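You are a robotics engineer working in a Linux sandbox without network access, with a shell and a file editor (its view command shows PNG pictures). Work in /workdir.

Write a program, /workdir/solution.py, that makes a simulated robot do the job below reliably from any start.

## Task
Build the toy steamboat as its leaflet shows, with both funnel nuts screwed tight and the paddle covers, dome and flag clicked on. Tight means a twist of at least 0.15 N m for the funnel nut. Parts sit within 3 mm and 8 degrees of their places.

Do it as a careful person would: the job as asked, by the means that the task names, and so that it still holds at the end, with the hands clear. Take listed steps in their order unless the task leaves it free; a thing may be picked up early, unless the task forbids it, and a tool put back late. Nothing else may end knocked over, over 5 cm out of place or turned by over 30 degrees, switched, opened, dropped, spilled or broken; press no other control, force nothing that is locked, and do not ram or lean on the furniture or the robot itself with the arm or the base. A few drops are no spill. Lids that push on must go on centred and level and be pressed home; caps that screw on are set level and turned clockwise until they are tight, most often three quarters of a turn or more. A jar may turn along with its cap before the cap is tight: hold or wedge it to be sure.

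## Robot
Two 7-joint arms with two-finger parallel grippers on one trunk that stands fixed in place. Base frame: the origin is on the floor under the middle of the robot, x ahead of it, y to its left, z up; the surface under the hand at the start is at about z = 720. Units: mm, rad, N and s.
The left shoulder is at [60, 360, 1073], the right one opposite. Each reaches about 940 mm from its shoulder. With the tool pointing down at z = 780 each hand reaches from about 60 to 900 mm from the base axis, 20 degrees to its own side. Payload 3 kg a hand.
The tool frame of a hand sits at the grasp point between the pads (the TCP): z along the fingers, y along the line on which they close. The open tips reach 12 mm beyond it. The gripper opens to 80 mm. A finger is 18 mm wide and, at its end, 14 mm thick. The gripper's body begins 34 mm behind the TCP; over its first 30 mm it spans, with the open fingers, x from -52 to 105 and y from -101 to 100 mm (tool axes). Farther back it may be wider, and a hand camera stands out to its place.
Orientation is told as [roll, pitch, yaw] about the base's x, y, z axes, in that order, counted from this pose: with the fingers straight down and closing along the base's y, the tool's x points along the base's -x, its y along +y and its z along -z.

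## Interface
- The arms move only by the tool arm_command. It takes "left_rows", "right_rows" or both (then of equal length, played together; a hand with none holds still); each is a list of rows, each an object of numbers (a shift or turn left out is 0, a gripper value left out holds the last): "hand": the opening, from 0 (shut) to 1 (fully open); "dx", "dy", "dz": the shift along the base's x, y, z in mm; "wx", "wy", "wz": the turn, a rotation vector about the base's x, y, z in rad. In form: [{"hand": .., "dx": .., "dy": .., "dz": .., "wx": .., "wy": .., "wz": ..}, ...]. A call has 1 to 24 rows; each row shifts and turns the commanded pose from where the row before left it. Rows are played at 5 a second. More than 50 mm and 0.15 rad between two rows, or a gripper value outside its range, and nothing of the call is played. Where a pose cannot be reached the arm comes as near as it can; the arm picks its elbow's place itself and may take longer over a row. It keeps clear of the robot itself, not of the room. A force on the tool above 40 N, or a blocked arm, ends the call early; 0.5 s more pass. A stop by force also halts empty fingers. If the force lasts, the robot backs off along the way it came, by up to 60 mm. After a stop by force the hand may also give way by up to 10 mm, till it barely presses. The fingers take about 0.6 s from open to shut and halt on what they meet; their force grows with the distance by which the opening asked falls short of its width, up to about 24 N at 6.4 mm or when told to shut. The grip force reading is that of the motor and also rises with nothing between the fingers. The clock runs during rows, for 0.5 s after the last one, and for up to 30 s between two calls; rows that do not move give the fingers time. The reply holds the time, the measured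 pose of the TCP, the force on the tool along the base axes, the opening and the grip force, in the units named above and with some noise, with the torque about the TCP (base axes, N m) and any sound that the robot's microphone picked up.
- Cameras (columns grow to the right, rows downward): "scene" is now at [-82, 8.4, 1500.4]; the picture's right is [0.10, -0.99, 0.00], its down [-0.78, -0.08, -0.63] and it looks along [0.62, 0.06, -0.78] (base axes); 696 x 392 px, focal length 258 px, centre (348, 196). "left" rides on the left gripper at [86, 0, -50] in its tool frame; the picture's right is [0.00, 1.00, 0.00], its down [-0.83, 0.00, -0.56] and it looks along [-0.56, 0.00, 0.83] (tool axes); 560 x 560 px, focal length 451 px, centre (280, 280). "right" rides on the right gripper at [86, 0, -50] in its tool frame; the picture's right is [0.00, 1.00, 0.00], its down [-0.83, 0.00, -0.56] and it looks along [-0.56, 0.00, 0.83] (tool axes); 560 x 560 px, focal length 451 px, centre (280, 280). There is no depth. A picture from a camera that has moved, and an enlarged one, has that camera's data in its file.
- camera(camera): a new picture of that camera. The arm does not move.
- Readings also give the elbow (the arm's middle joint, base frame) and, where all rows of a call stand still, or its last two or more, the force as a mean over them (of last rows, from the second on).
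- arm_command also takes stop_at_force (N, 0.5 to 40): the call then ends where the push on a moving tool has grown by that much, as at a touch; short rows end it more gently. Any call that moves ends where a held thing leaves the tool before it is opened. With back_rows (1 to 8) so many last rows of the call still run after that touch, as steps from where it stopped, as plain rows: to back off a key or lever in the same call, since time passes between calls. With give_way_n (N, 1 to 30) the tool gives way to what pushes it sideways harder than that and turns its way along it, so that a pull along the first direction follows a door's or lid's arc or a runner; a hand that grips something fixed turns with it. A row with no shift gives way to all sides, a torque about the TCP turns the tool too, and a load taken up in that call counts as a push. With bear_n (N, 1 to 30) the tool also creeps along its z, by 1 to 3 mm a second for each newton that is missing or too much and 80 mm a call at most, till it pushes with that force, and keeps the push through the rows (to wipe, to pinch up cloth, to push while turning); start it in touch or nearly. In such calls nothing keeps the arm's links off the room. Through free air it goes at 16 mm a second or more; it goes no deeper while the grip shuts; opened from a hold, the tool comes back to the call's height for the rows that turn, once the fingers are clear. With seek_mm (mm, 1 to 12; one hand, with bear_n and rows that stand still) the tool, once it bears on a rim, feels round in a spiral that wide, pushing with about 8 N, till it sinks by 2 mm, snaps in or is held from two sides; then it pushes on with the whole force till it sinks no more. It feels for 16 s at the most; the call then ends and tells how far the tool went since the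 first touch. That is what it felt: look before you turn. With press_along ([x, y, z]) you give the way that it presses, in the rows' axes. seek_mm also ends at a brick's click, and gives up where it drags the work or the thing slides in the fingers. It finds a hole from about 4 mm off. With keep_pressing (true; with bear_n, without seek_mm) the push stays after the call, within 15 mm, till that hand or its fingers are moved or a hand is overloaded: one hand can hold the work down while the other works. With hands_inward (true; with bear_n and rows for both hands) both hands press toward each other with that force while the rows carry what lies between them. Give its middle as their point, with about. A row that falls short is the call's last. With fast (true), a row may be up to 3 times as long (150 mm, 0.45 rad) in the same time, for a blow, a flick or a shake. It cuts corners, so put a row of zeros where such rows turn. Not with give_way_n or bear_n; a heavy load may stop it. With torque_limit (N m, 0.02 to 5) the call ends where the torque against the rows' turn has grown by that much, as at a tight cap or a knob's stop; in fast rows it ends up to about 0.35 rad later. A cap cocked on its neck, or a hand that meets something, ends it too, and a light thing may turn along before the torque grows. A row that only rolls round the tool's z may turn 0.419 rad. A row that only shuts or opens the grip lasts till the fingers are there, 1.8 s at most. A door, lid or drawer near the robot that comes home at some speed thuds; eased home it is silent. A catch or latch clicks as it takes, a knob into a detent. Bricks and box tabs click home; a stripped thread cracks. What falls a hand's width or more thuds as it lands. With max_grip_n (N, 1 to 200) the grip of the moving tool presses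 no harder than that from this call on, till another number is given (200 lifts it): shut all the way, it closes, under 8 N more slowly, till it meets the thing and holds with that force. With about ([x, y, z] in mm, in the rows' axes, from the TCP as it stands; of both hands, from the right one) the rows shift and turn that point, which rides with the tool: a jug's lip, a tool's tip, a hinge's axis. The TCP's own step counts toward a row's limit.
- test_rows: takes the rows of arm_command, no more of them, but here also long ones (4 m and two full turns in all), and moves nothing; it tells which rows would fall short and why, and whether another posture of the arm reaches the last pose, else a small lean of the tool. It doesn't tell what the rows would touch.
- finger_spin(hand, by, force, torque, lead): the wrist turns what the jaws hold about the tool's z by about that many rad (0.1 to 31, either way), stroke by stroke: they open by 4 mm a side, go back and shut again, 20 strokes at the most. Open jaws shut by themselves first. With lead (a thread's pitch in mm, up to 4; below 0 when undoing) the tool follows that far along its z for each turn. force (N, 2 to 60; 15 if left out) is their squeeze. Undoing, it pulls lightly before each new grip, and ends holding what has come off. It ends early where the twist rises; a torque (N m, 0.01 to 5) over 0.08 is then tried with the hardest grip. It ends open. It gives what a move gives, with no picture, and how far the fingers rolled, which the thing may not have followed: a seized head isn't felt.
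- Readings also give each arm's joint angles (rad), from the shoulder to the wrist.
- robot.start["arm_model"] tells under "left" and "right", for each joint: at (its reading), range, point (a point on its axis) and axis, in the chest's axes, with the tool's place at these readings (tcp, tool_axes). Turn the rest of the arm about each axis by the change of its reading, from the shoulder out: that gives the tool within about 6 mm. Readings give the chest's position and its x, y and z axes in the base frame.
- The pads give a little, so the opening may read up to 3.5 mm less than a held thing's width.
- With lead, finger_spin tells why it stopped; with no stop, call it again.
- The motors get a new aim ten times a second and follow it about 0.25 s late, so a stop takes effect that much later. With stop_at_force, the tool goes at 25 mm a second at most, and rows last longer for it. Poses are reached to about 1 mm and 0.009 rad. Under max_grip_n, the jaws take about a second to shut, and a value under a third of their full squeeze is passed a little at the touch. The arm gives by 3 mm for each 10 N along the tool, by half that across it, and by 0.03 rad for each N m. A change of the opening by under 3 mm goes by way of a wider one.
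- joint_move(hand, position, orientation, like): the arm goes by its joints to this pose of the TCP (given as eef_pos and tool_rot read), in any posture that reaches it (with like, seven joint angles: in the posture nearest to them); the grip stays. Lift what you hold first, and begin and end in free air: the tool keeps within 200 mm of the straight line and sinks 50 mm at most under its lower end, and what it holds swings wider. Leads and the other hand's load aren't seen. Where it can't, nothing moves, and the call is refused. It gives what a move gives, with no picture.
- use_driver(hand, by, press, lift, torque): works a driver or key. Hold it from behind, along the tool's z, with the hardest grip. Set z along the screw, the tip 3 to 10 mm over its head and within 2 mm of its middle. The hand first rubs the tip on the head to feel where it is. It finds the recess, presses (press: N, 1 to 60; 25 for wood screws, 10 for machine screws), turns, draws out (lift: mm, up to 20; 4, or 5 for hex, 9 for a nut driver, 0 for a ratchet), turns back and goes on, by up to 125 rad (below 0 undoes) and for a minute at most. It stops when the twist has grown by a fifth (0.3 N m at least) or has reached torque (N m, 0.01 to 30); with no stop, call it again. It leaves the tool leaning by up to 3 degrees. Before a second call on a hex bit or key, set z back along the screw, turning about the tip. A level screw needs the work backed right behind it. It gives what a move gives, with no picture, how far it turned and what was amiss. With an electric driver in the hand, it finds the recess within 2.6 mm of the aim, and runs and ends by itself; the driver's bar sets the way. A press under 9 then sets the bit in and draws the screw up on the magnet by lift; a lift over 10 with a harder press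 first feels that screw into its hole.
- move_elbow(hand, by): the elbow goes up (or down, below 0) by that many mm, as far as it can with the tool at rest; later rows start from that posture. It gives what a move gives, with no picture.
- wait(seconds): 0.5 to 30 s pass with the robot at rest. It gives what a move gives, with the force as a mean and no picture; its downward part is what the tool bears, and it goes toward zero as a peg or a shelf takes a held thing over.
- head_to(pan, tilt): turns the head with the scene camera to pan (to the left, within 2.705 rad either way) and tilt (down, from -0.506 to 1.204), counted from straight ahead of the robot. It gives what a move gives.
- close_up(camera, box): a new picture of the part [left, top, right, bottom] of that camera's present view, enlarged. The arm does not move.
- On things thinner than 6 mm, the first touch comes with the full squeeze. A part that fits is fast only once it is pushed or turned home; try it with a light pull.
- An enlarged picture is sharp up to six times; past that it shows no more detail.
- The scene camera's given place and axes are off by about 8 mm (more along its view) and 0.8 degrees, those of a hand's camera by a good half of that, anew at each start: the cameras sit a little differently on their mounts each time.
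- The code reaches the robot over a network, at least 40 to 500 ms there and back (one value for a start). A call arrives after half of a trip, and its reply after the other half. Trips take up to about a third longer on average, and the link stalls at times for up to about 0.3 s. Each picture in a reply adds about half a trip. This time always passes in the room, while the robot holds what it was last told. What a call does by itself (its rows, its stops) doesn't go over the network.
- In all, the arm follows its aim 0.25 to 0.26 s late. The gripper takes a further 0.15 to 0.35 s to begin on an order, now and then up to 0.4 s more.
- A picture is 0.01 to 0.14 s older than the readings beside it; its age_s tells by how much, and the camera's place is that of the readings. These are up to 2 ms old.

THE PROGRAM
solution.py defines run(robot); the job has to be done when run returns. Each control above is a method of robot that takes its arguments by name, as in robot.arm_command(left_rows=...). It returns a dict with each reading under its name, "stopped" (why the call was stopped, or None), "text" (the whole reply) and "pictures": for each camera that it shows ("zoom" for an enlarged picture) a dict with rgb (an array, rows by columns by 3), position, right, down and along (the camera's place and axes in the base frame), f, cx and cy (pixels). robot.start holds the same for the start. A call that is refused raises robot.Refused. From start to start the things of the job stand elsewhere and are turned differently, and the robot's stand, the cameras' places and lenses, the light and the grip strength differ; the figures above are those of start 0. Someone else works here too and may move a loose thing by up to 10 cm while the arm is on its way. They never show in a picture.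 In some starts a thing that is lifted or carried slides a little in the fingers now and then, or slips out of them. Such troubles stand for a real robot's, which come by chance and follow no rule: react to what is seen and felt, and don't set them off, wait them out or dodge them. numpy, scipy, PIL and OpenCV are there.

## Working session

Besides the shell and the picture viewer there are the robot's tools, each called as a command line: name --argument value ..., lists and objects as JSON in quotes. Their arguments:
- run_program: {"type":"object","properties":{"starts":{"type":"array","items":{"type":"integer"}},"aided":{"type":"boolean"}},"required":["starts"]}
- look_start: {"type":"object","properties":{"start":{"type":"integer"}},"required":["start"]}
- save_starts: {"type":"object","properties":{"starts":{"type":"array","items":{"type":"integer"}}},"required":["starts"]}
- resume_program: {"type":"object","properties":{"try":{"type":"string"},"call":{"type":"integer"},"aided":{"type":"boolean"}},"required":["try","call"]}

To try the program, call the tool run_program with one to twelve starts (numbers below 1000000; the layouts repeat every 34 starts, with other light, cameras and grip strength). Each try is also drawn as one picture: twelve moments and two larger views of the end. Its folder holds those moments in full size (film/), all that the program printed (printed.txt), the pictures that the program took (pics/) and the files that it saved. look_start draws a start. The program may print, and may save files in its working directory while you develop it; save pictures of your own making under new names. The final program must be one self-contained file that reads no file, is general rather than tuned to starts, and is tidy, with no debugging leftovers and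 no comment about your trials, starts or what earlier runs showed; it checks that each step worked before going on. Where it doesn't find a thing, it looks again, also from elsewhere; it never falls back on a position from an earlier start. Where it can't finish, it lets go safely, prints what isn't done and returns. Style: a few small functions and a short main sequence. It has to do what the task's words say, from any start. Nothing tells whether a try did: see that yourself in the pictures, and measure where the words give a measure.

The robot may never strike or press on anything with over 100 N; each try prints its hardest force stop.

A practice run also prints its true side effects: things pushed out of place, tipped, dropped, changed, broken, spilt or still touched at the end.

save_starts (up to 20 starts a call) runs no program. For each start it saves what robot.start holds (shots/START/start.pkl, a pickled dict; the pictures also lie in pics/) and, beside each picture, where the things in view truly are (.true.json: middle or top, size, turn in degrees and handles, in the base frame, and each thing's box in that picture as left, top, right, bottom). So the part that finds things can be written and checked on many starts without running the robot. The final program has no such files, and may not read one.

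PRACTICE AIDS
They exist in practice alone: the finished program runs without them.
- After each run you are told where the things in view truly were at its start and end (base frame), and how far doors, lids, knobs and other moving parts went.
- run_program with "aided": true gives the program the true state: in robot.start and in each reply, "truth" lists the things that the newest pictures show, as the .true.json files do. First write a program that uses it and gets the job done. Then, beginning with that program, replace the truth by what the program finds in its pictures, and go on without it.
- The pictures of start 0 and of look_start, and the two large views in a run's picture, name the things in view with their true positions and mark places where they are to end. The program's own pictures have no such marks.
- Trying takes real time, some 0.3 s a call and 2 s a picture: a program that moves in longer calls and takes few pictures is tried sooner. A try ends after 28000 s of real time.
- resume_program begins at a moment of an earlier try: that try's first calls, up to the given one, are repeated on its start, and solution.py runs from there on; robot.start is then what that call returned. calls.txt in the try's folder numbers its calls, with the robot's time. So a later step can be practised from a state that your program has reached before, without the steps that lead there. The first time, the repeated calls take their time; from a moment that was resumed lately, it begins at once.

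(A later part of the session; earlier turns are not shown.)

run_program --starts '[1,2,3,4,5,7]'

```text
start 1: the program ran to its end; ended at 115 s after 56 calls; force stops 0; side effects: none; picture: runs/014_start1/film.png
truly, at the start (base frame, mm): ballast weight middle [624.0, -136.0, 740.0], turned 21.0 degrees; steamboat cabin middle [445.0, 65.0, 743.0], turned -88.0 degrees; cabin roof middle [361.0, 60.0, 741.0], turned -90.0 degrees; steamboat funnel middle [413.0, 171.0, 746.0], turned -30.0 degrees; paddle wheel middle [450.0, 306.0, 759.0], turned -90.0 degrees; steamboat funnel middle [316.0, 191.0, 737.0], turned 13.0 degrees; paddle wheel middle [370.0, 306.0, 759.0], turned -90.0 degrees; steamboat wheelhouse middle [550.0, 404.0, 744.0], turned -83.0 degrees; steamboat mast middle [630.0, -190.0, 768.0], turned -90.0 degrees; orange lifebuoy middle [517.0, -236.0, 732.0], turned 67.0 degrees; white lifebuoy middle [448.0, -49.0, 734.0], turned -138.0 degrees; purple lifebuoy middle [399.0, -110.0, 734.0], turned 90.0 degrees; duck captain middle [693.0, -230.0, 741.0], turned 105.0 degrees; funnel nut middle [313.0, -93.0, 727.0], turned -161.0 degrees; paddle cover middle [540.0, 295.0, 741.0], turned -86.0 degrees; funnel nut middle [448.0, -315.0, 727.0], turned 44.0 degrees
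truly, at the end (base frame, mm): ballast weight middle [624.0, -136.0, 740.0], turned 21.0 degrees; steamboat cabin middle [445.0, 65.0, 743.0], turned -88.0 degrees; cabin roof middle [361.0, 60.0, 741.0], turned -90.0 degrees; steamboat funnel middle [413.0, 171.0, 746.0], turned -30.0 degrees; paddle wheel middle [450.0, 306.0, 759.0], turned -90.0 degrees; steamboat funnel middle [316.0, 191.0, 737.0], turned 13.0 degrees; paddle wheel middle [370.0, 306.0, 759.0], turned -90.0 degrees; steamboat wheelhouse middle [550.0, 404.0, 744.0], turned -83.0 degrees; steamboat mast middle [630.0, -190.0, 768.0], turned -90.0 degrees; orange lifebuoy middle [517.0, -236.0, 732.0], turned 67.0 degrees; white lifebuoy middle [448.0, -49.0, 734.0], turned -138.0 degrees; purple lifebuoy middle [399.0, -110.0, 734.0], turned 90.0 degrees; duck captain middle [693.0, -230.0, 741.0], turned 105.0 degrees; funnel nut middle [313.0, -93.0, 727.0], turned -161.0 degrees; paddle cover middle [540.0, 295.0, 741.0], turned -86.0 degrees; funnel nut middle [448.0, -315.0, 727.0], turned 44.0 degrees
 _probe(self): raise SystemError("probe done")
                                               ^^^^^^^^^^^^^^^^^^^^^^^^^^^^^^^
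SystemError: probe done

start 2: the program ran to its end; ended at 514 s after 203 calls; force stops 0; side effects: none; picture: runs/014_start2/film.png
truly, at the start (base frame, mm): ballast weight middle [770.0, -241.0, 731.0], turned 48.0 degrees; steamboat cabin middle [417.0, 174.0, 743.0], turned 172.0 degrees; cabin roof middle [361.0, 10.0, 741.0], turned -90.0 degrees; steamboat funnel middle [307.0, -88.0, 737.0], turned 86.0 degrees; paddle wheel middle [450.0, 256.0, 759.0], turned -90.0 degrees; steamboat funnel middle [411.0, 334.0, 737.0], turned -3.0 degrees; paddle wheel middle [370.0, 256.0, 759.0], turned -90.0 degrees; steamboat wheelhouse middle [596.0, 283.0, 753.0], turned -7.0 degrees; steamboat mast middle [630.0, -240.0, 768.0], turned -90.0 degrees; orange lifebuoy middle [349.0, -150.0, 734.0], turned -138.0 degrees; white lifebuoy middle [443.0, -250.0, 734.0], turned -27.0 degrees; purple lifebuoy middle [552.0, -323.0, 725.0], turned 41.0 degrees; duck captain middle [440.0, -394.0, 741.0], turned -19.0 degrees; funnel nut middle [404.0, -81.0, 736.0], turned -78.0 degrees; paddle cover middle [513.0, 268.0, 741.0], turned 81.0 degrees; funnel nut middle [459.0, -190.0, 736.0], turned 91.0 degrees
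truly, at the end (base frame, mm): ballast weight middle [770.0, -241.0, 731.0], turned 48.0 degrees; steamboat cabin middle [577.0, 46.0, 779.0], turned 91.0 degrees; cabin roof middle [577.0, 46.0, 797.0], turned -89.0 degrees; steamboat funnel middle [577.0, 74.0, 818.0], turned 88.0 degrees; paddle wheel middle [450.0, 256.0, 759.0], turned -90.0 degrees; steamboat funnel middle [578.0, 16.0, 818.0], turned -1.0 degrees; paddle wheel middle [370.0, 256.0, 759.0], turned -90.0 degrees; steamboat wheelhouse middle [596.0, 283.0, 753.0], turned -7.0 degrees; steamboat mast middle [630.0, -240.0, 768.0], turned -90.0 degrees; orange lifebuoy middle [349.0, -150.0, 734.0], turned -138.0 degrees; white lifebuoy middle [443.0, -250.0, 734.0], turned -27.0 degrees; purple lifebuoy middle [552.0, -323.0, 725.0], turned 41.0 degrees; duck captain middle [440.0, -394.0, 741.0], turned -19.0 degrees; funnel nut middle [404.0, -81.0, 736.0], turned -78.0 degrees; paddle cover middle [513.0, 268.0, 741.0], turned 81.0 degrees; funnel nut middle [577.0, 75.0, 841.0], turned -89.0 degrees
the funnel nut is no longer where it was
the funnel nut is no longer where it was
there is no way to grasp the funnel nut
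the funnel nut is no longer where it was
the funnel nut is no longer where it was

start 3: the program ran to its end; ended at 910 s after 372 calls; force stops 0; side effects: none; picture: runs/014_start3/film.png
truly, at the start (base frame, mm): ballast weight middle [474.0, -339.0, 731.0], turned 48.0 degrees; steamboat cabin middle [495.0, 65.0, 743.0], turned -88.0 degrees; cabin roof middle [411.0, 60.0, 741.0], turned -90.0 degrees; steamboat funnel middle [515.0, 201.0, 746.0], turned 39.0 degrees; paddle wheel middle [500.0, 306.0, 759.0], turned -90.0 degrees; steamboat funnel middle [472.0, 145.0, 746.0], turned -102.0 degrees; paddle wheel middle [420.0, 306.0, 759.0], turned -90.0 degrees; steamboat wheelhouse middle [549.0, 262.0, 753.0], turned 105.0 degrees; steamboat mast middle [680.0, -190.0, 768.0], turned -90.0 degrees; orange lifebuoy middle [510.0, -18.0, 734.0], turned 11.0 degrees; white lifebuoy middle [596.0, -316.0, 725.0], turned -81.0 degrees; purple lifebuoy middle [692.0, -145.0, 734.0], turned -25.0 degrees; duck captain middle [408.0, -214.0, 750.0], turned -174.0 degrees; funnel nut middle [390.0, -128.0, 736.0], turned -48.0 degrees; paddle cover middle [665.0, 264.0, 741.0], turned -40.0 degrees; funnel nut middle [483.0, -260.0, 727.0], turned -59.0 degrees
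truly, at the end (base frame, mm): ballast weight middle [474.0, -339.0, 731.0], turned 48.0 degrees; steamboat cabin middle [495.0, 65.0, 743.0], turned -88.0 degrees; cabin roof middle [411.0, 60.0, 741.0], turned -90.0 degrees; steamboat funnel middle [515.0, 201.0, 746.0], turned 39.0 degrees; paddle wheel middle [500.0, 306.0, 759.0], turned -90.0 degrees; steamboat funnel middle [472.0, 145.0, 746.0], turned -102.0 degrees; paddle wheel middle [420.0, 306.0, 759.0], turned -90.0 degrees; steamboat wheelhouse middle [549.0, 262.0, 753.0], turned 105.0 degrees; steamboat mast middle [680.0, -190.0, 768.0], turned -90.0 degrees; orange lifebuoy middle [510.0, -18.0, 734.0], turned 11.0 degrees; white lifebuoy middle [596.0, -316.0, 725.0], turned -81.0 degrees; purple lifebuoy middle [692.0, -145.0, 734.0], turned -25.0 degrees; duck captain middle [408.0, -214.0, 750.0], turned -174.0 degrees; funnel nut middle [390.0, -128.0, 736.0], turned -48.0 degrees; paddle cover middle [665.0, 264.0, 741.0], turned -40.0 degrees; funnel nut middle [483.0, -260.0, 727.0], turned -59.0 degrees
no hand gets over the ballast
no hand gets over the ballast
no hand gets over the ballast
no hand gets over the ballast
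no hand gets over the ballast
there is no way to grasp the paddle wheel
there is no way to grasp the paddle wheel
there is no way to grasp the paddle wheel
there is no way to grasp the paddle wheel
there is no way to grasp the paddle wheel
there is no way to grasp the paddle wheel
there is no way to grasp the paddle wheel
there is no way to grasp the paddle wheel
there is no way to grasp the paddle wheel
there is no way to grasp the paddle wheel
the paddle cover sits askew in the fingers
there is no way to grasp the paddle cover
there is no way to grasp the paddle cover
the paddle cover is no longer where it was
there is no way to grasp the paddle cover
there is no way to grasp the paddle cover
there is no way to grasp the paddle cover
there is no way to grasp the paddle cover
the paddle cover is no longer where it was
there is no way to grasp the paddle cover

start 4: the program ran to its end; ended at 832 s after 598 calls; force stops 0; side effects: none; picture: runs/014_start4/film.png
truly, at the start (base frame, mm): ballast weight middle [402.0, -351.0, 731.0], turned -52.0 degrees; steamboat cabin middle [495.0, 15.0, 743.0], turned -88.0 degrees; cabin roof middle [411.0, 10.0, 741.0], turned -90.0 degrees; steamboat funnel middle [527.0, 359.0, 737.0], turned -80.0 degrees; paddle wheel middle [500.0, 256.0, 759.0], turned -90.0 degrees; steamboat funnel middle [563.0, 248.0, 746.0], turned -179.0 degrees; paddle wheel middle [420.0, 256.0, 759.0], turned -90.0 degrees; steamboat wheelhouse middle [490.0, 145.0, 753.0], turned -90.0 degrees; steamboat mast middle [680.0, -240.0, 768.0], turned -90.0 degrees; orange lifebuoy middle [462.0, -316.0, 725.0], turned -175.0 degrees; white lifebuoy middle [431.0, 120.0, 734.0], turned -72.0 degrees; purple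 lifebuoy middle [545.0, -368.0, 725.0], turned 93.0 degrees; duck captain middle [513.0, -98.0, 750.0], turned -151.0 degrees; funnel nut middle [484.0, -157.0, 736.0], turned -154.0 degrees; paddle cover middle [411.0, 399.0, 732.0], turned -138.0 degrees; funnel nut middle [455.0, -88.0, 736.0], turned -167.0 degrees
truly, at the end (base frame, mm): ballast weight middle [402.0, -351.0, 731.0], turned -52.0 degrees; steamboat cabin middle [495.0, 15.0, 743.0], turned -88.0 degrees; cabin roof middle [411.0, 10.0, 741.0], turned -90.0 degrees; steamboat funnel middle [527.0, 359.0, 737.0], turned -80.0 degrees; paddle wheel middle [500.0, 256.0, 759.0], turned -90.0 degrees; steamboat funnel middle [563.0, 248.0, 746.0], turned -179.0 degrees; paddle wheel middle [420.0, 256.0, 759.0], turned -90.0 degrees; steamboat wheelhouse middle [628.0, -39.0, 789.0], turned -88.0 degrees; steamboat mast middle [628.0, -128.0, 804.0], turned -88.0 degrees; orange lifebuoy middle [462.0, -316.0, 725.0], turned -175.0 degrees; white lifebuoy middle [628.0, 127.0, 770.0], turned -102.0 degrees; purple lifebuoy middle [545.0, -368.0, 725.0], turned 93.0 degrees; duck captain middle [513.0, -98.0, 750.0], turned -151.0 degrees; funnel nut middle [484.0, -157.0, 736.0], turned -154.0 degrees; paddle cover middle [411.0, 399.0, 732.0], turned -138.0 degrees; funnel nut middle [455.0, -88.0, 736.0], turned -167.0 degrees
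no hand gets over the duck
no hand gets over the duck
no hand gets over the duck
no hand gets over the duck
no hand gets over the duck
no hand gets over the mast
there is no way to grasp the dome
there is no way to grasp the dome
there is no way to grasp the dome
there is no way to grasp the dome
there is no way to grasp the dome
the right arm did not arrive (None)
the right arm did not arrive (None)
the right arm did not arrive (None)
the right arm did not arrive (None)
the right arm did not arrive (None)
there is no way to grasp the orange lifebuoy
there is no way to grasp the orange lifebuoy
there is no way to grasp the orange lifebuoy
there is no way to grasp the orange lifebuoy
there is no way to grasp the orange lifebuoy
no hand gets over the purple lifebuoy
no hand gets over the purple lifebuoy
no hand gets over the purple lifebuoy
no hand gets over the purple lifebuoy
no hand gets over the purple lifebuoy

start 5: the program ran to its end; ended at 680 s after 503 calls; force stops 0; side effects: none; picture: runs/014_start5/film.png
truly, at the start (base frame, mm): ballast weight middle [577.0, -316.0, 740.0], turned 147.0 degrees; steamboat cabin middle [445.0, -35.0, 743.0], turned -88.0 degrees; cabin roof middle [361.0, -40.0, 741.0], turned -90.0 degrees; steamboat funnel middle [465.0, 66.0, 746.0], turned -44.0 degrees; paddle wheel middle [450.0, 206.0, 759.0], turned -90.0 degrees; steamboat funnel middle [418.0, 315.0, 737.0], turned -144.0 degrees; paddle wheel middle [370.0, 206.0, 759.0], turned -90.0 degrees; steamboat wheelhouse middle [541.0, 166.0, 753.0], turned -107.0 degrees; steamboat mast middle [630.0, -290.0, 768.0], turned -90.0 degrees; orange lifebuoy middle [537.0, -380.0, 725.0], turned -83.0 degrees; white lifebuoy middle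 [309.0, -146.0, 725.0], turned 160.0 degrees; purple lifebuoy middle [392.0, -280.0, 734.0], turned -171.0 degrees; duck captain middle [507.0, -254.0, 750.0], turned -20.0 degrees; funnel nut middle [370.0, 75.0, 736.0], turned 174.0 degrees; paddle cover middle [726.0, 250.0, 732.0], turned 179.0 degrees; funnel nut middle [420.0, -341.0, 732.0], turned -8.0 degrees
truly, at the end (base frame, mm): ballast weight middle [577.0, -316.0, 740.0], turned 147.0 degrees; steamboat cabin middle [577.0, -6.0, 779.0], turned -89.0 degrees; cabin roof middle [577.0, -6.0, 797.0], turned -89.0 degrees; steamboat funnel middle [579.0, -35.0, 818.0], turned -48.0 degrees; paddle wheel middle [450.0, 206.0, 759.0], turned -90.0 degrees; steamboat funnel middle [577.0, 23.0, 818.0], turned -139.0 degrees; paddle wheel middle [370.0, 206.0, 759.0], turned -90.0 degrees; steamboat wheelhouse middle [541.0, 166.0, 753.0], turned -107.0 degrees; steamboat mast middle [630.0, -290.0, 768.0], turned -90.0 degrees; orange lifebuoy middle [537.0, -380.0, 725.0], turned -83.0 degrees; white lifebuoy middle [309.0, -146.0, 725.0], turned 160.0 degrees; purple lifebuoy middle [392.0, -280.0, 734.0], turned -171.0 degrees; duck captain middle [507.0, -254.0, 750.0], turned -20.0 degrees; funnel nut middle [370.0, 75.0, 736.0], turned 174.0 degrees; paddle cover middle [726.0, 250.0, 732.0], turned 179.0 degrees; funnel nut middle [578.0, -35.0, 841.0], turned 140.0 degrees
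the cabin is no longer where it was
the cabin is no longer where it was
no hand gets over the funnel nut
no hand gets over the funnel nut
no hand gets over the funnel nut
no hand gets over the funnel nut
no hand gets over the funnel nut
no hand gets over the funnel nut
no hand gets over the funnel nut
no hand gets over the funnel nut

start 7: the program ran to its end; ended at 934 s after 575 calls; force stops 0; side effects: none; picture: runs/014_start7/film.png
truly, at the start (base frame, mm): ballast weight middle [635.0, -184.0, 731.0], turned -132.0 degrees; steamboat cabin middle [395.0, 65.0, 743.0], turned -88.0 degrees; cabin roof middle [311.0, 60.0, 741.0], turned -90.0 degrees; steamboat funnel middle [466.0, -134.0, 746.0], turned -71.0 degrees; paddle wheel middle [400.0, 306.0, 759.0], turned -90.0 degrees; steamboat funnel middle [292.0, 245.0, 746.0], turned -176.0 degrees; paddle wheel middle [320.0, 306.0, 759.0], turned -90.0 degrees; steamboat wheelhouse middle [346.0, 432.0, 744.0], turned -5.0 degrees; steamboat mast middle [580.0, -190.0, 768.0], turned -90.0 degrees; orange lifebuoy middle [402.0, -179.0, 734.0], turned 123.0 degrees; white lifebuoy middle [315.0, -205.0, 734.0], turned -137.0 degrees; purple lifebuoy middle [433.0, -279.0, 725.0], turned 82.0 degrees; duck captain middle [582.0, -135.0, 750.0], turned -140.0 degrees; funnel nut middle [267.0, 195.0, 732.0], turned 78.0 degrees; paddle cover middle [379.0, 190.0, 741.0], turned 73.0 degrees; funnel nut middle [391.0, -120.0, 736.0], turned -43.0 degrees
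truly, at the end (base frame, mm): ballast weight middle [635.0, -184.0, 731.0], turned -132.0 degrees; steamboat cabin middle [395.0, 65.0, 743.0], turned -88.0 degrees; cabin roof middle [311.0, 60.0, 741.0], turned -90.0 degrees; steamboat funnel middle [466.0, -134.0, 746.0], turned -71.0 degrees; paddle wheel middle [400.0, 306.0, 759.0], turned -90.0 degrees; steamboat funnel middle [292.0, 245.0, 746.0], turned -176.0 degrees; paddle wheel middle [320.0, 306.0, 759.0], turned -90.0 degrees; steamboat wheelhouse middle [522.0, 12.0, 799.0], turned -26.0 degrees; steamboat mast middle [529.0, -78.0, 804.0], turned -90.0 degrees; orange lifebuoy middle [402.0, -179.0, 734.0], turned 123.0 degrees; white lifebuoy middle [315.0, -205.0, 734.0], turned -137.0 degrees; purple lifebuoy middle [433.0, -279.0, 725.0], turned 82.0 degrees; duck captain middle [582.0, -135.0, 750.0], turned -140.0 degrees; funnel nut middle [267.0, 195.0, 732.0], turned 78.0 degrees; paddle cover middle [379.0, 190.0, 741.0], turned 73.0 degrees; funnel nut middle [391.0, -120.0, 736.0], turned -43.0 degrees
no hand gets over the duck
no hand gets over the duck
no hand gets over the duck
no hand gets over the duck
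no hand gets over the duck
the right arm did not arrive (None)
the right arm did not arrive (None)
the right arm did not arrive (None)
the right arm did not arrive (None)
the right arm did not arrive (None)
there is no way to grasp the orange lifebuoy
there is no way to grasp the orange lifebuoy
there is no way to grasp the orange lifebuoy
there is no way to grasp the orange lifebuoy
there is no way to grasp the orange lifebuoy
no hand gets over the white lifebuoy
no hand gets over the white lifebuoy
no hand gets over the white lifebuoy
no hand gets over the white lifebuoy
no hand gets over the white lifebuoy
there is no way to grasp the purple lifebuoy
there is no way to grasp the purple lifebuoy
there is no way to grasp the purple lifebuoy
there is no way to grasp the purple lifebuoy
there is no way to grasp the purple lifebuoy
```

```bash
cd /workdir; wc -l src/*.py dev/*.py; ls runs | tail -20
```

```text
   186 src/a_geom.py
   159 src/b_kit.py
   317 src/c_see.py
   127 src/d_arm.py
    95 src/e_plan.py
   300 src/f_job.py
    54 dev/ba.py
    12 dev/c1.py
    13 dev/c2.py
    11 dev/c3.py
    10 dev/c4.py
   176 dev/eng.py
    14 dev/fix.py
    24 dev/fix2.py
   107 dev/hook.py
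    39 dev/lib.py
    14 dev/lm.py
    46 dev/meas.py
   113 dev/mock.py
    16 dev/p1.py
    22 dev/p2.py
     9 dev/probe1.py
    14 dev/s1.py
    33 dev/s2.py
    17 dev/s3.py
    11 dev/s4.py
    28 dev/s5.py
     8 dev/t1.py
    16 dev/t2.py
    46 dev/t3.py
    26 dev/t4.py
    39 dev/t5.py
    32 dev/t6.py
    41 dev/xbase.py
  2175 total
010_start43
010_start45
011_start0
012_start0
012_start1
012_start2
012_start3
013_start0
013_start1
013_start2
013_start3
013_start4
013_start5
013_start7
014_start1
014_start2
014_start3
014_start4
014_start5
014_start7
```

```bash
cd /workdir; cat src/a_geom.py src/b_kit.py
```

```text
"""Builds the toy steamboat.

Every part has a small mesh model that is fitted to the edges and colours of the pictures. All places are told in
the hull's frame (x to the bow, z up, origin on the deck in the ballast ring), to which each camera is calibrated.
The hand's frame has its origin at the TCP, z toward the wrist, y along the jaws and the camera on its -x side.
"""
from copy import copy
from dataclasses import dataclass
from functools import cache, cached_property
from itertools import product

import cv2
import numpy as np
from numpy.linalg import inv, norm
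from scipy.spatial import cKDTree
from scipy.spatial.transform import Rotation

# ---------------------------------------------------------------- poses and meshes

UP = np.array([0.0, 0.0, 1.0])


def pose(p=(0, 0, 0), R=np.eye(3)):
    T = np.eye(4)
    T[:3, :3], T[:3, 3] = R, p
    return T


def shift(x=0, y=0, z=0):
    return pose((x, y, z))


def turn(axis, degrees):
    return pose(R=Rotation.from_euler(axis, degrees, degrees=True).as_matrix())


def nudge(step):
    """The pose of a shift and a rotation vector."""
    return pose(step[:3], Rotation.from_rotvec(step[3:]).as_matrix())


def step_of(T):
    return np.r_[T[:3, 3], Rotation.from_matrix(T[:3, :3]).as_rotvec()]


def apart(A, B):
    """The distance of two poses, a degree counting as a mm."""
    return norm(step_of(inv(A) @ B) * [1, 1, 1, 57, 57, 57])


def apply(T, points):
    return np.asarray(points, float) @ T[:3, :3].T + T[:3, 3]


def unit(v):
    return v / (norm(v, axis=-1, keepdims=True) + 1e-12)


def angle(a, b):
    return np.degrees(np.arccos(np.clip(a @ b, -1, 1)))


def loft(rings, paints):
    """Triangles, and their paints, between successive closed rings of points."""
    paints = [paints] * len(rings) if isinstance(paints, str) else paints
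    faces, colours = [], []
    for a, b, paint in zip(rings, rings[1:], paints):
        a2, b2 = np.roll(a, -1, 0), np.roll(b, -1, 0)
        faces += [np.stack([a, a2, b2], 1), np.stack([a, b2, b], 1)]
        colours += [paint] * 2 * len(a)
    return np.concatenate(faces), np.array(colours)


def lathe(profile, paints, x=0, y=0, sides=24):
    a = np.arange(sides) * 2 * np.pi / sides
    k = 2 / (1 + np.cos(np.pi / sides))
    return loft([np.c_[x + k * r * np.cos(a), y + k * r * np.sin(a), np.full(sides, z)] for r, z in profile], paints)


def post(x, y, r, z0, z1, paint, chamfer=1.0):
    return lathe([(r, z0), (r, z1 - chamfer), (r - chamfer, z1), (0, z1)], paint, x, y, 16)


def ring(x, y, outer, inner, z0, z1, paint):
    return lathe([(inner, z0), (outer, z0), (outer, z1), (inner, z1), (inner, z0)], paint, x, y)


def prism(outline, z0, z1, paints):
    outline = np.array(outline, float)
    middle = outline * 0 + outline.mean(0)
    levels = (middle, z0), (outline, z0), (outline, z1), (middle, z1)
    return loft([np.c_[corners, np.full(len(corners), z)] for corners, z in levels], paints)


def box(x0, x1, y0, y1, z0, z1, paints):
    return prism([(x0, y0), (x1, y0), (x1, y1), (x0, y1)], z0, z1, paints)


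def rounded(x, y, r):
    """The outline of a rectangle with round corners."""
    corners = enumerate([(x - r, y - r), (r - x, y - r), (r - x, r - y), (x - r, r - y)])
    return [(u + r * np.cos(a), v + r * np.sin(a)) for k, (u, v) in corners for a in (k + np.arange(4) / 3) * np.pi / 2]


def ball(centre, radii, paint, sides=18):
    a = np.linspace(0, np.pi, sides // 2 + 1)
    faces, paints = lathe(list(zip(np.sin(a), -np.cos(a))), paint, sides=sides)
    return faces * radii + centre, paints


def moved(piece, T):
    return apply(T, piece[0]), piece[1]


class Shape:
    """A painted triangle mesh."""

    def __init__(self, *pieces):
        faces, paints, edges = [], [], []
        for triangles, colours in pieces:
            solid = norm(np.cross(triangles[:, 1] - triangles[:, 0], triangles[:, 2] - triangles[:, 0]), axis=1) > 1e-6
            owner = {}
            for i, corners in enumerate(np.round(triangles[solid], 4) + 0.0, len(faces)):
                for k in range(3):
                    a, b = tuple(corners[k]), tuple(corners[k - 2])
                    if (b, a) in owner:
                        edges.append((a, b, i, owner[b, a]))
                    owner[a, b] = i
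            faces += list(triangles[solid])
            paints += list(colours[solid])
        self.faces, self.paints = np.array(faces), np.array(paints)
        spans = np.cross(self.faces[:, 1] - self.faces[:, 0], self.faces[:, 2] - self.faces[:, 0])
        self.normals, self.areas = unit(spans), norm(spans, axis=1) / 2
        self.ends, self.sides = np.array([e[:2] for e in edges]), np.array([e[2:] for e in edges])
        i, j = self.sides.T
        self.sharp = ((self.normals[i] * self.normals[j]).sum(1) < 0.75) | (self.paints[i] != self.paints[j])
        self.corners = np.unique(self.faces.reshape(-1, 3).round(3), axis=0)
        self.middle = (self.corners.min(0) + self.corners.max(0)) / 2
        self.radius = norm(self.corners - self.middle, axis=1).max()

    def spots(self, count):
        """Points spread evenly over the surface, and the faces that they lie on."""
        n = np.arange(count) + 0.5
        face = np.searchsorted(np.cumsum(self.areas), n / count * self.areas.sum())
        u, v = np.sqrt(n * 0.7548777 % 1)[:, None], (n * 0.5698403 % 1)[:, None]
        a, b, c = self.faces[face].transpose(1, 0, 2)
        return a + u * (b - a) + u * v * (c - b), face

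    @cached_property
    def probes(self):
        return self.spots(160)

    @cached_property
    def cloud(self):
        """Points on the faces and along the sharp edges, some 4 mm apart."""
        edges = [np.linspace(a, b, int(norm(b - a) / 4) + 2)[1:] for a, b in self.ends[self.sharp]]
        return np.concatenate([self.spots(int(self.areas.sum() / 25))[0], *edges])

    def facing(self, eye):
        return ((eye - self.faces[:, 0]) * self.normals).sum(1) > 0

    def hides(self, eye, points):
        """Which of the points the shape hides from the eye."""
        front = self.facing(eye)
        faces, rays = (self.faces[front] - eye).astype(np.float32), (points - eye).astype(np.float32)
        walls = np.cross(np.roll(faces, -1, 1), faces)
        i, j = np.nonzero((rays @ walls[:, 0].T >= 0) & (rays @ walls[:, 1].T >= 0) & (rays @ walls[:, 2].T >= 0))
        normals = self.normals[front][j]
        share = (faces[j, 0] * normals).sum(1) / (rays[i] * normals).sum(1)
        hidden = np.zeros(len(points), bool)
        hidden[i[(1 - share) * norm(rays[i], axis=1) > 0.8]] = True
        return hidden

    def outline(self, eye, count):
        """Points on the edges that the eye sees, and the directions of these edges."""
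        a, b = self.facing(eye)[self.sides].T
        ends = self.ends[(a != b) | (self.sharp & a)]
        way = ends[:, 1] - ends[:, 0]
        length = norm(np.cross(way, unit(ends[:, 0] - eye)), axis=1) + 1e-9
        along = (np.arange(count) + 0.5) / count * length.sum()
        k = np.searchsorted(np.cumsum(length), along)
        points = ends[k, 1] - way[k] * ((np.cumsum(length)[k] - along) / length[k])[:, None]
        seen = ~self.hides(eye, points)
        return points[seen], unit(way[k][seen])


# ---------------------------------------------------------------- the kit

ON_EDGE = turn("x", 90)
TABLE, BOARD = -44.0, -35.0
BOARD_SPAN = (-254, 325.5, -249, 92)
WHEEL_STANDS = [(-210, -128), (-210, -208)]
# Level surfaces that a part can rest on above the table: x0, x1, y0, y1, z.
FLOORS = [(*BOARD_SPAN, BOARD), (-104, 150, -50, 50, 0), (150, 185, -22, 22, 0), (-8, 80, -239, -195, -27)]
FLOORS += [(x - 28, x + 28, y - 9, y + 9, -29) for x, y in WHEEL_STANDS]


def hull_shape():
    half = [(-106.7, 22), (-98.6, 40), (-79.7, 50), (95.5, 50), (135, 43), (170.5, 26.8), (195, 4.9)]
    pieces = [prism([(x, -y) for x, y in half] + half[::-1], -1.5, 0, "deck"),
              ring(0, 0, 18, 14.4, 0, 5.5, "red"), ring(132, 0, 15, 11.4, 0, 5.5, "red"),
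              ring(173, 0, 10, 6.6, 0, 13.6, "red"), post(-82, 0, 6.4, 0, 36, "white"), post(83, 0, 7.2, 0, 20, "white")]
    for side in (1, -1):
        walls = [(42, 50.1, 81.8, -28), (42, 50.1, 81.8, 0), (28.2, 56.7, 75.9, 0), (28.2, 56.7, 75.9, -28)]
        rings = [np.array([(-x, a, z), (x, a, z), (x, b, z), (-x, b, z)]) * [side, side, 1] for x, a, b, z in walls]
        pieces += [loft(rings, "red"), post(29 * side, 0, 3.9, 0, 82, "white")]
        pieces += [post(x, 66 * side, 2.5, 0, 8, "red", 0.7) for x in (-36, 36)]
    return pieces


def board_shape():
    x0, x1, y0, y1 = BOARD_SPAN
    middle, x, y = np.array([x0 + x1, y0 + y1]) / 2, (x1 - x0) / 2, (y1 - y0) / 2
    pieces = [prism(rounded(x, y, 12) + middle, TABLE, BOARD, "wood"),
              prism(rounded(x - 5.5, y - 5.5, 7) + middle, BOARD - 0.5, BOARD + 0.02, "grey"),
              ring(286, 52, 10, 6.6, BOARD, -23, "wood"), post(294, -11, 3.8, BOARD, -28, "wood")]
    for (x, y), side in product(WHEEL_STANDS, (1, -1)):
        pieces.append(box(x - 28, x + 28, *sorted((y + 9.4 * side, y + 15.5 * side)), BOARD, 0.5, "wood"))
    return pieces


def cover_shape():
    def arch(radius, height, half_width, paint):
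        start = np.arcsin(1 - height / radius)
        a = np.linspace(start, np.pi - start, 13)
        outline = np.c_[radius * np.cos(a), radius * (np.sin(a) - 1) + height]
        return moved(prism(outline, -half_width, half_width, paint), ON_EDGE)
    return Shape(arch(30.2, 23.6, 15.5, "white"), *[ring(x, 0, 6.7, 2.9, 0, 5.5, "white") for x in (-36, 36)])


def slab_shape(x, y, corner, height, paint):
    """A slab with a hole for each stud."""
    holes = [lathe([(0, -0.02), (4.7, -0.02), (4.7, height + 0.02), (0, height + 0.02)], "black", u, 0, 16)
             for u in (-29, 29)]
    return Shape(prism(rounded(x, y, corner), 0, height, paint), *holes)


def buoy_shape(paint):
    a = np.linspace(0, 2 * np.pi, 13) + np.pi / 12
    r, z = (np.sign(u) * abs(u) ** 0.48 for u in (np.sin(a), -np.cos(a)))
    return Shape(lathe(list(zip(12.43 + 5.17 * r, 5.5 + 5.5 * z)), paint))


def pinches(width, *heights, azimuths=(0,)):
    """Places for the middle of the pads' ends, the better ones first: y is the line of the jaws, z the way up."""
    return [(shift(z=z) @ turn("z", a), width) for z in heights for a in azimuths]


@dataclass(eq=False)
class Kind:
    """A sort of thing. It looks the same at `spins` turns about its z (0: at all), and upside down if it flips.

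    Homes are the poses in which the board has holders for it.
    """
    name: str
    paint: str
    shape: Shape
    pinches: tuple = ()
    spins: int = 0
    flips: bool = False
    homes: tuple = ()


HULL = Kind("hull", "deck", Shape(*hull_shape()), spins=1)
FIXTURES = Shape(*hull_shape(), *board_shape())
LEAFLET = Kind("leaflet", "paper", Shape(moved(box(-212, 212, 0, 2, 0, 300, "paper"), turn("x", -30))), spins=1)
CABIN = Kind("cabin", "white", slab_shape(50, 26, 2, 27.5, "white"), pinches(52, 22, 14, 25) +
             [(shift(x, 0, 23), 52) for x in (-15, 15, -30, 30)], spins=2)
ROOF = Kind("roof", "blue", slab_shape(53.75, 27.85, 5.7, 7.8, "blue"), pinches(55.7, 5.2), spins=2, flips=True,
            homes=[shift(36, -217, -27)])
HOUSE = Kind("wheelhouse", "white", Shape(lathe(
    [(0, 20), (7.8, 20), (7.8, 0), (19, 0), (19, 26), (19, 35.5), (19, 42), (6, 42), (6, 47), (5, 48), (0, 48)],
    ["white"] * 4 + ["teal"] + ["white"] * 5)), pinches(38, 30, 35, 22))
COVER = Kind("paddle cover", "white", cover_shape(), pinches(31, 9, 14, 18), spins=2)
WHEEL = Kind("paddle wheel", "green", Shape(
    lathe([(0, -8), (24, -8), (24, 8), (0, 8)], "green", sides=32),
    lathe([(0, -14), (2.5, -14), (2.5, 14), (0, 14)], "steel", sides=10)),
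    [(shift(y=13.5) @ inv(ON_EDGE), 16)], flips=True,
             homes=[shift(x, y, -5) @ ON_EDGE for x, y in WHEEL_STANDS])
DOME = Kind("dome", "blue", Shape(lathe(
    [(0, 7), (6.3, 7), (6.3, 0), (21, 0), (21, 10), (20.5, 10), (19.5, 12.5), (16.6, 14.7), (12, 16.5), (6.3, 17.6), (0, 18)],
    "blue", sides=32)), pinches(42, 5.8))
FUNNEL = Kind("funnel", "yellow", Shape(lathe(
    [(4.55, 0), (11.9, 0), (11.9, 12.5), (11.9, 20), (11.9, 33.3), (6, 33.3), (4.55, 31.8), (4.55, 0)],
    ["yellow", "yellow", "red"] + ["yellow"] * 4)), pinches(23.8, 20, 25, 14), flips=True)
DUCK = Kind("duck", "yellow", Shape(
    lathe([(0, 0), (10.8, 0), (10.8, 10), (0, 10)], "yellow"), ball((-1, 0, 18), (15, 12.6, 11), "yellow"),
    ball((5, 0, 33), (8.8, 8.8, 8.8), "yellow"), ball((14.3, 0, 32), (5.2, 4.7, 1.9), "orange", 10)),
    pinches(25.2, 14, 18) + [(shift(-1, 0, 17) @ turn("z", 90), 30)], spins=1)
NUT = Kind("funnel nut", "black", Shape(ring(0, 0, 14.8, 4.3, 0, 14, "black")), pinches(29.6, 6.5), flips=True)
BUOYS = [Kind(paint + " lifebuoy", paint, buoy_shape(paint), pinches(35.2, 5.5), flips=True)
         for paint in ("orange", "white", "purple")]
FLAG = Kind("flag", "red", Shape(
    lathe([(0, 12), (4.1, 12), (4.1, 0), (7.9, 0), (7.9, 20), (4.7, 23), (0, 23)], "red", sides=16),
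    moved(prism([(-31.7, 12.3), (-6, 3.2), (-6, 21)], -0.75, 0.75, "red"), ON_EDGE)),
    pinches(15.8, 8, 14, azimuths=(0, 20, -20)) + [(shift(-11.9, 0, 12) @ turn("z", 90), 39.6)], spins=1)
MAST = Kind("mast", "brown", Shape(lathe(
    [(0, 0), (5.85, 0), (5.85, 66), (3.8, 66), (3.8, 77), (2.8, 78), (0, 78)], "brown", sides=16)),
    pinches(11.7, 48, 56, 60), homes=[shift(286, 52, BOARD)])
BALLAST = Kind("ballast", "steel", Shape(lathe([(0, 0), (13.5, 0), (13.5, 21.1), (12.6, 22), (0, 22)], "steel")),
               pinches(27, 20.5, 12), flips=True)
# The plainest things come first, so that they are not taken for later ones.
SEARCH_ORDER = [CABIN, ROOF, HOUSE, COVER, WHEEL, DOME, FUNNEL, DUCK, NUT, MAST, *BUOYS, FLAG, BALLAST]


@dataclass(eq=False)
class Seat:
    """Where a part belongs. It meets its mate `lead` mm higher, and may be let go up to `slide` mm higher."""
    kind: Kind
    T: np.ndarray
    lead: float
    slide: float = 0
    fastening: str = ""


# In the leaflet's order.
SEATS = [Seat(BALLAST, shift(), 5.5, slide=12),
         *[Seat(WHEEL, shift(0, y, -5.8) @ ON_EDGE, 30) for y in (66, -66)],
         *[Seat(COVER, shift(0, y), 19, fastening="click") for y in (66, -66)],
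         Seat(CABIN, shift(), 82, slide=20),
         Seat(ROOF, shift(z=27.5), 54.5, slide=10),
         *[Seat(FUNNEL, shift(x, 0, 35.3), 46.7, slide=10) for x in (-29, 29)],
         *[Seat(NUT, shift(x, 0, 68.6), 13.4, fastening="screw") for x in (-29, 29)],
         Seat(HOUSE, shift(83), 20, slide=8),
         Seat(DUCK, shift(132), 5.5),
         Seat(MAST, shift(173), 13.6),
         Seat(DOME, shift(83, 0, 42), 6, fastening="click"),
         Seat(FLAG, shift(173, 0, 66), 12, fastening="click"),
         *[Seat(buoy, shift(-82, 0, 11 * k), 36 - 11 * k, slide=28 - 11 * k) for k, buoy in enumerate(BUOYS)]]

# Hue and its spread in degrees, then the ranges of saturation and of brightness.
PAINTS = dict(yellow=(42, 7, 0.62, 1, 0.25, 2), orange=(22, 6, 0.62, 1, 0.3, 2), brown=(23, 6, 0.52, 0.8, 0.12, 0.52),
              red=(2, 13, 0.48, 1, 0.12, 2), green=(135, 30, 0.3, 1, 0.05, 2), blue=(220, 10, 0.3, 1, 0.15, 2),
              teal=(200, 12, 0.2, 1, 0.15, 2), purple=(282, 22, 0.28, 1, 0.1, 2), black=(0, 180, 0, 0.45, 0, 0.39),
              white=(0, 180, 0, 0.17, 0.72, 2), paper=(0, 180, 0, 0.2, 0.6, 2), steel=(0, 180, 0, 0.2, 0.25, 2),
              deck=(38, 9, 0.22, 0.42, 0.72, 2))


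def floor_under(points):
    z = np.full(len(points), TABLE)
    for x0, x1, y0, y1, level in FLOORS:
        z[(points[:, 0] > x0) & (points[:, 0] < x1) & (points[:, 1] > y0) & (points[:, 1] < y1)] = level
    return z
```

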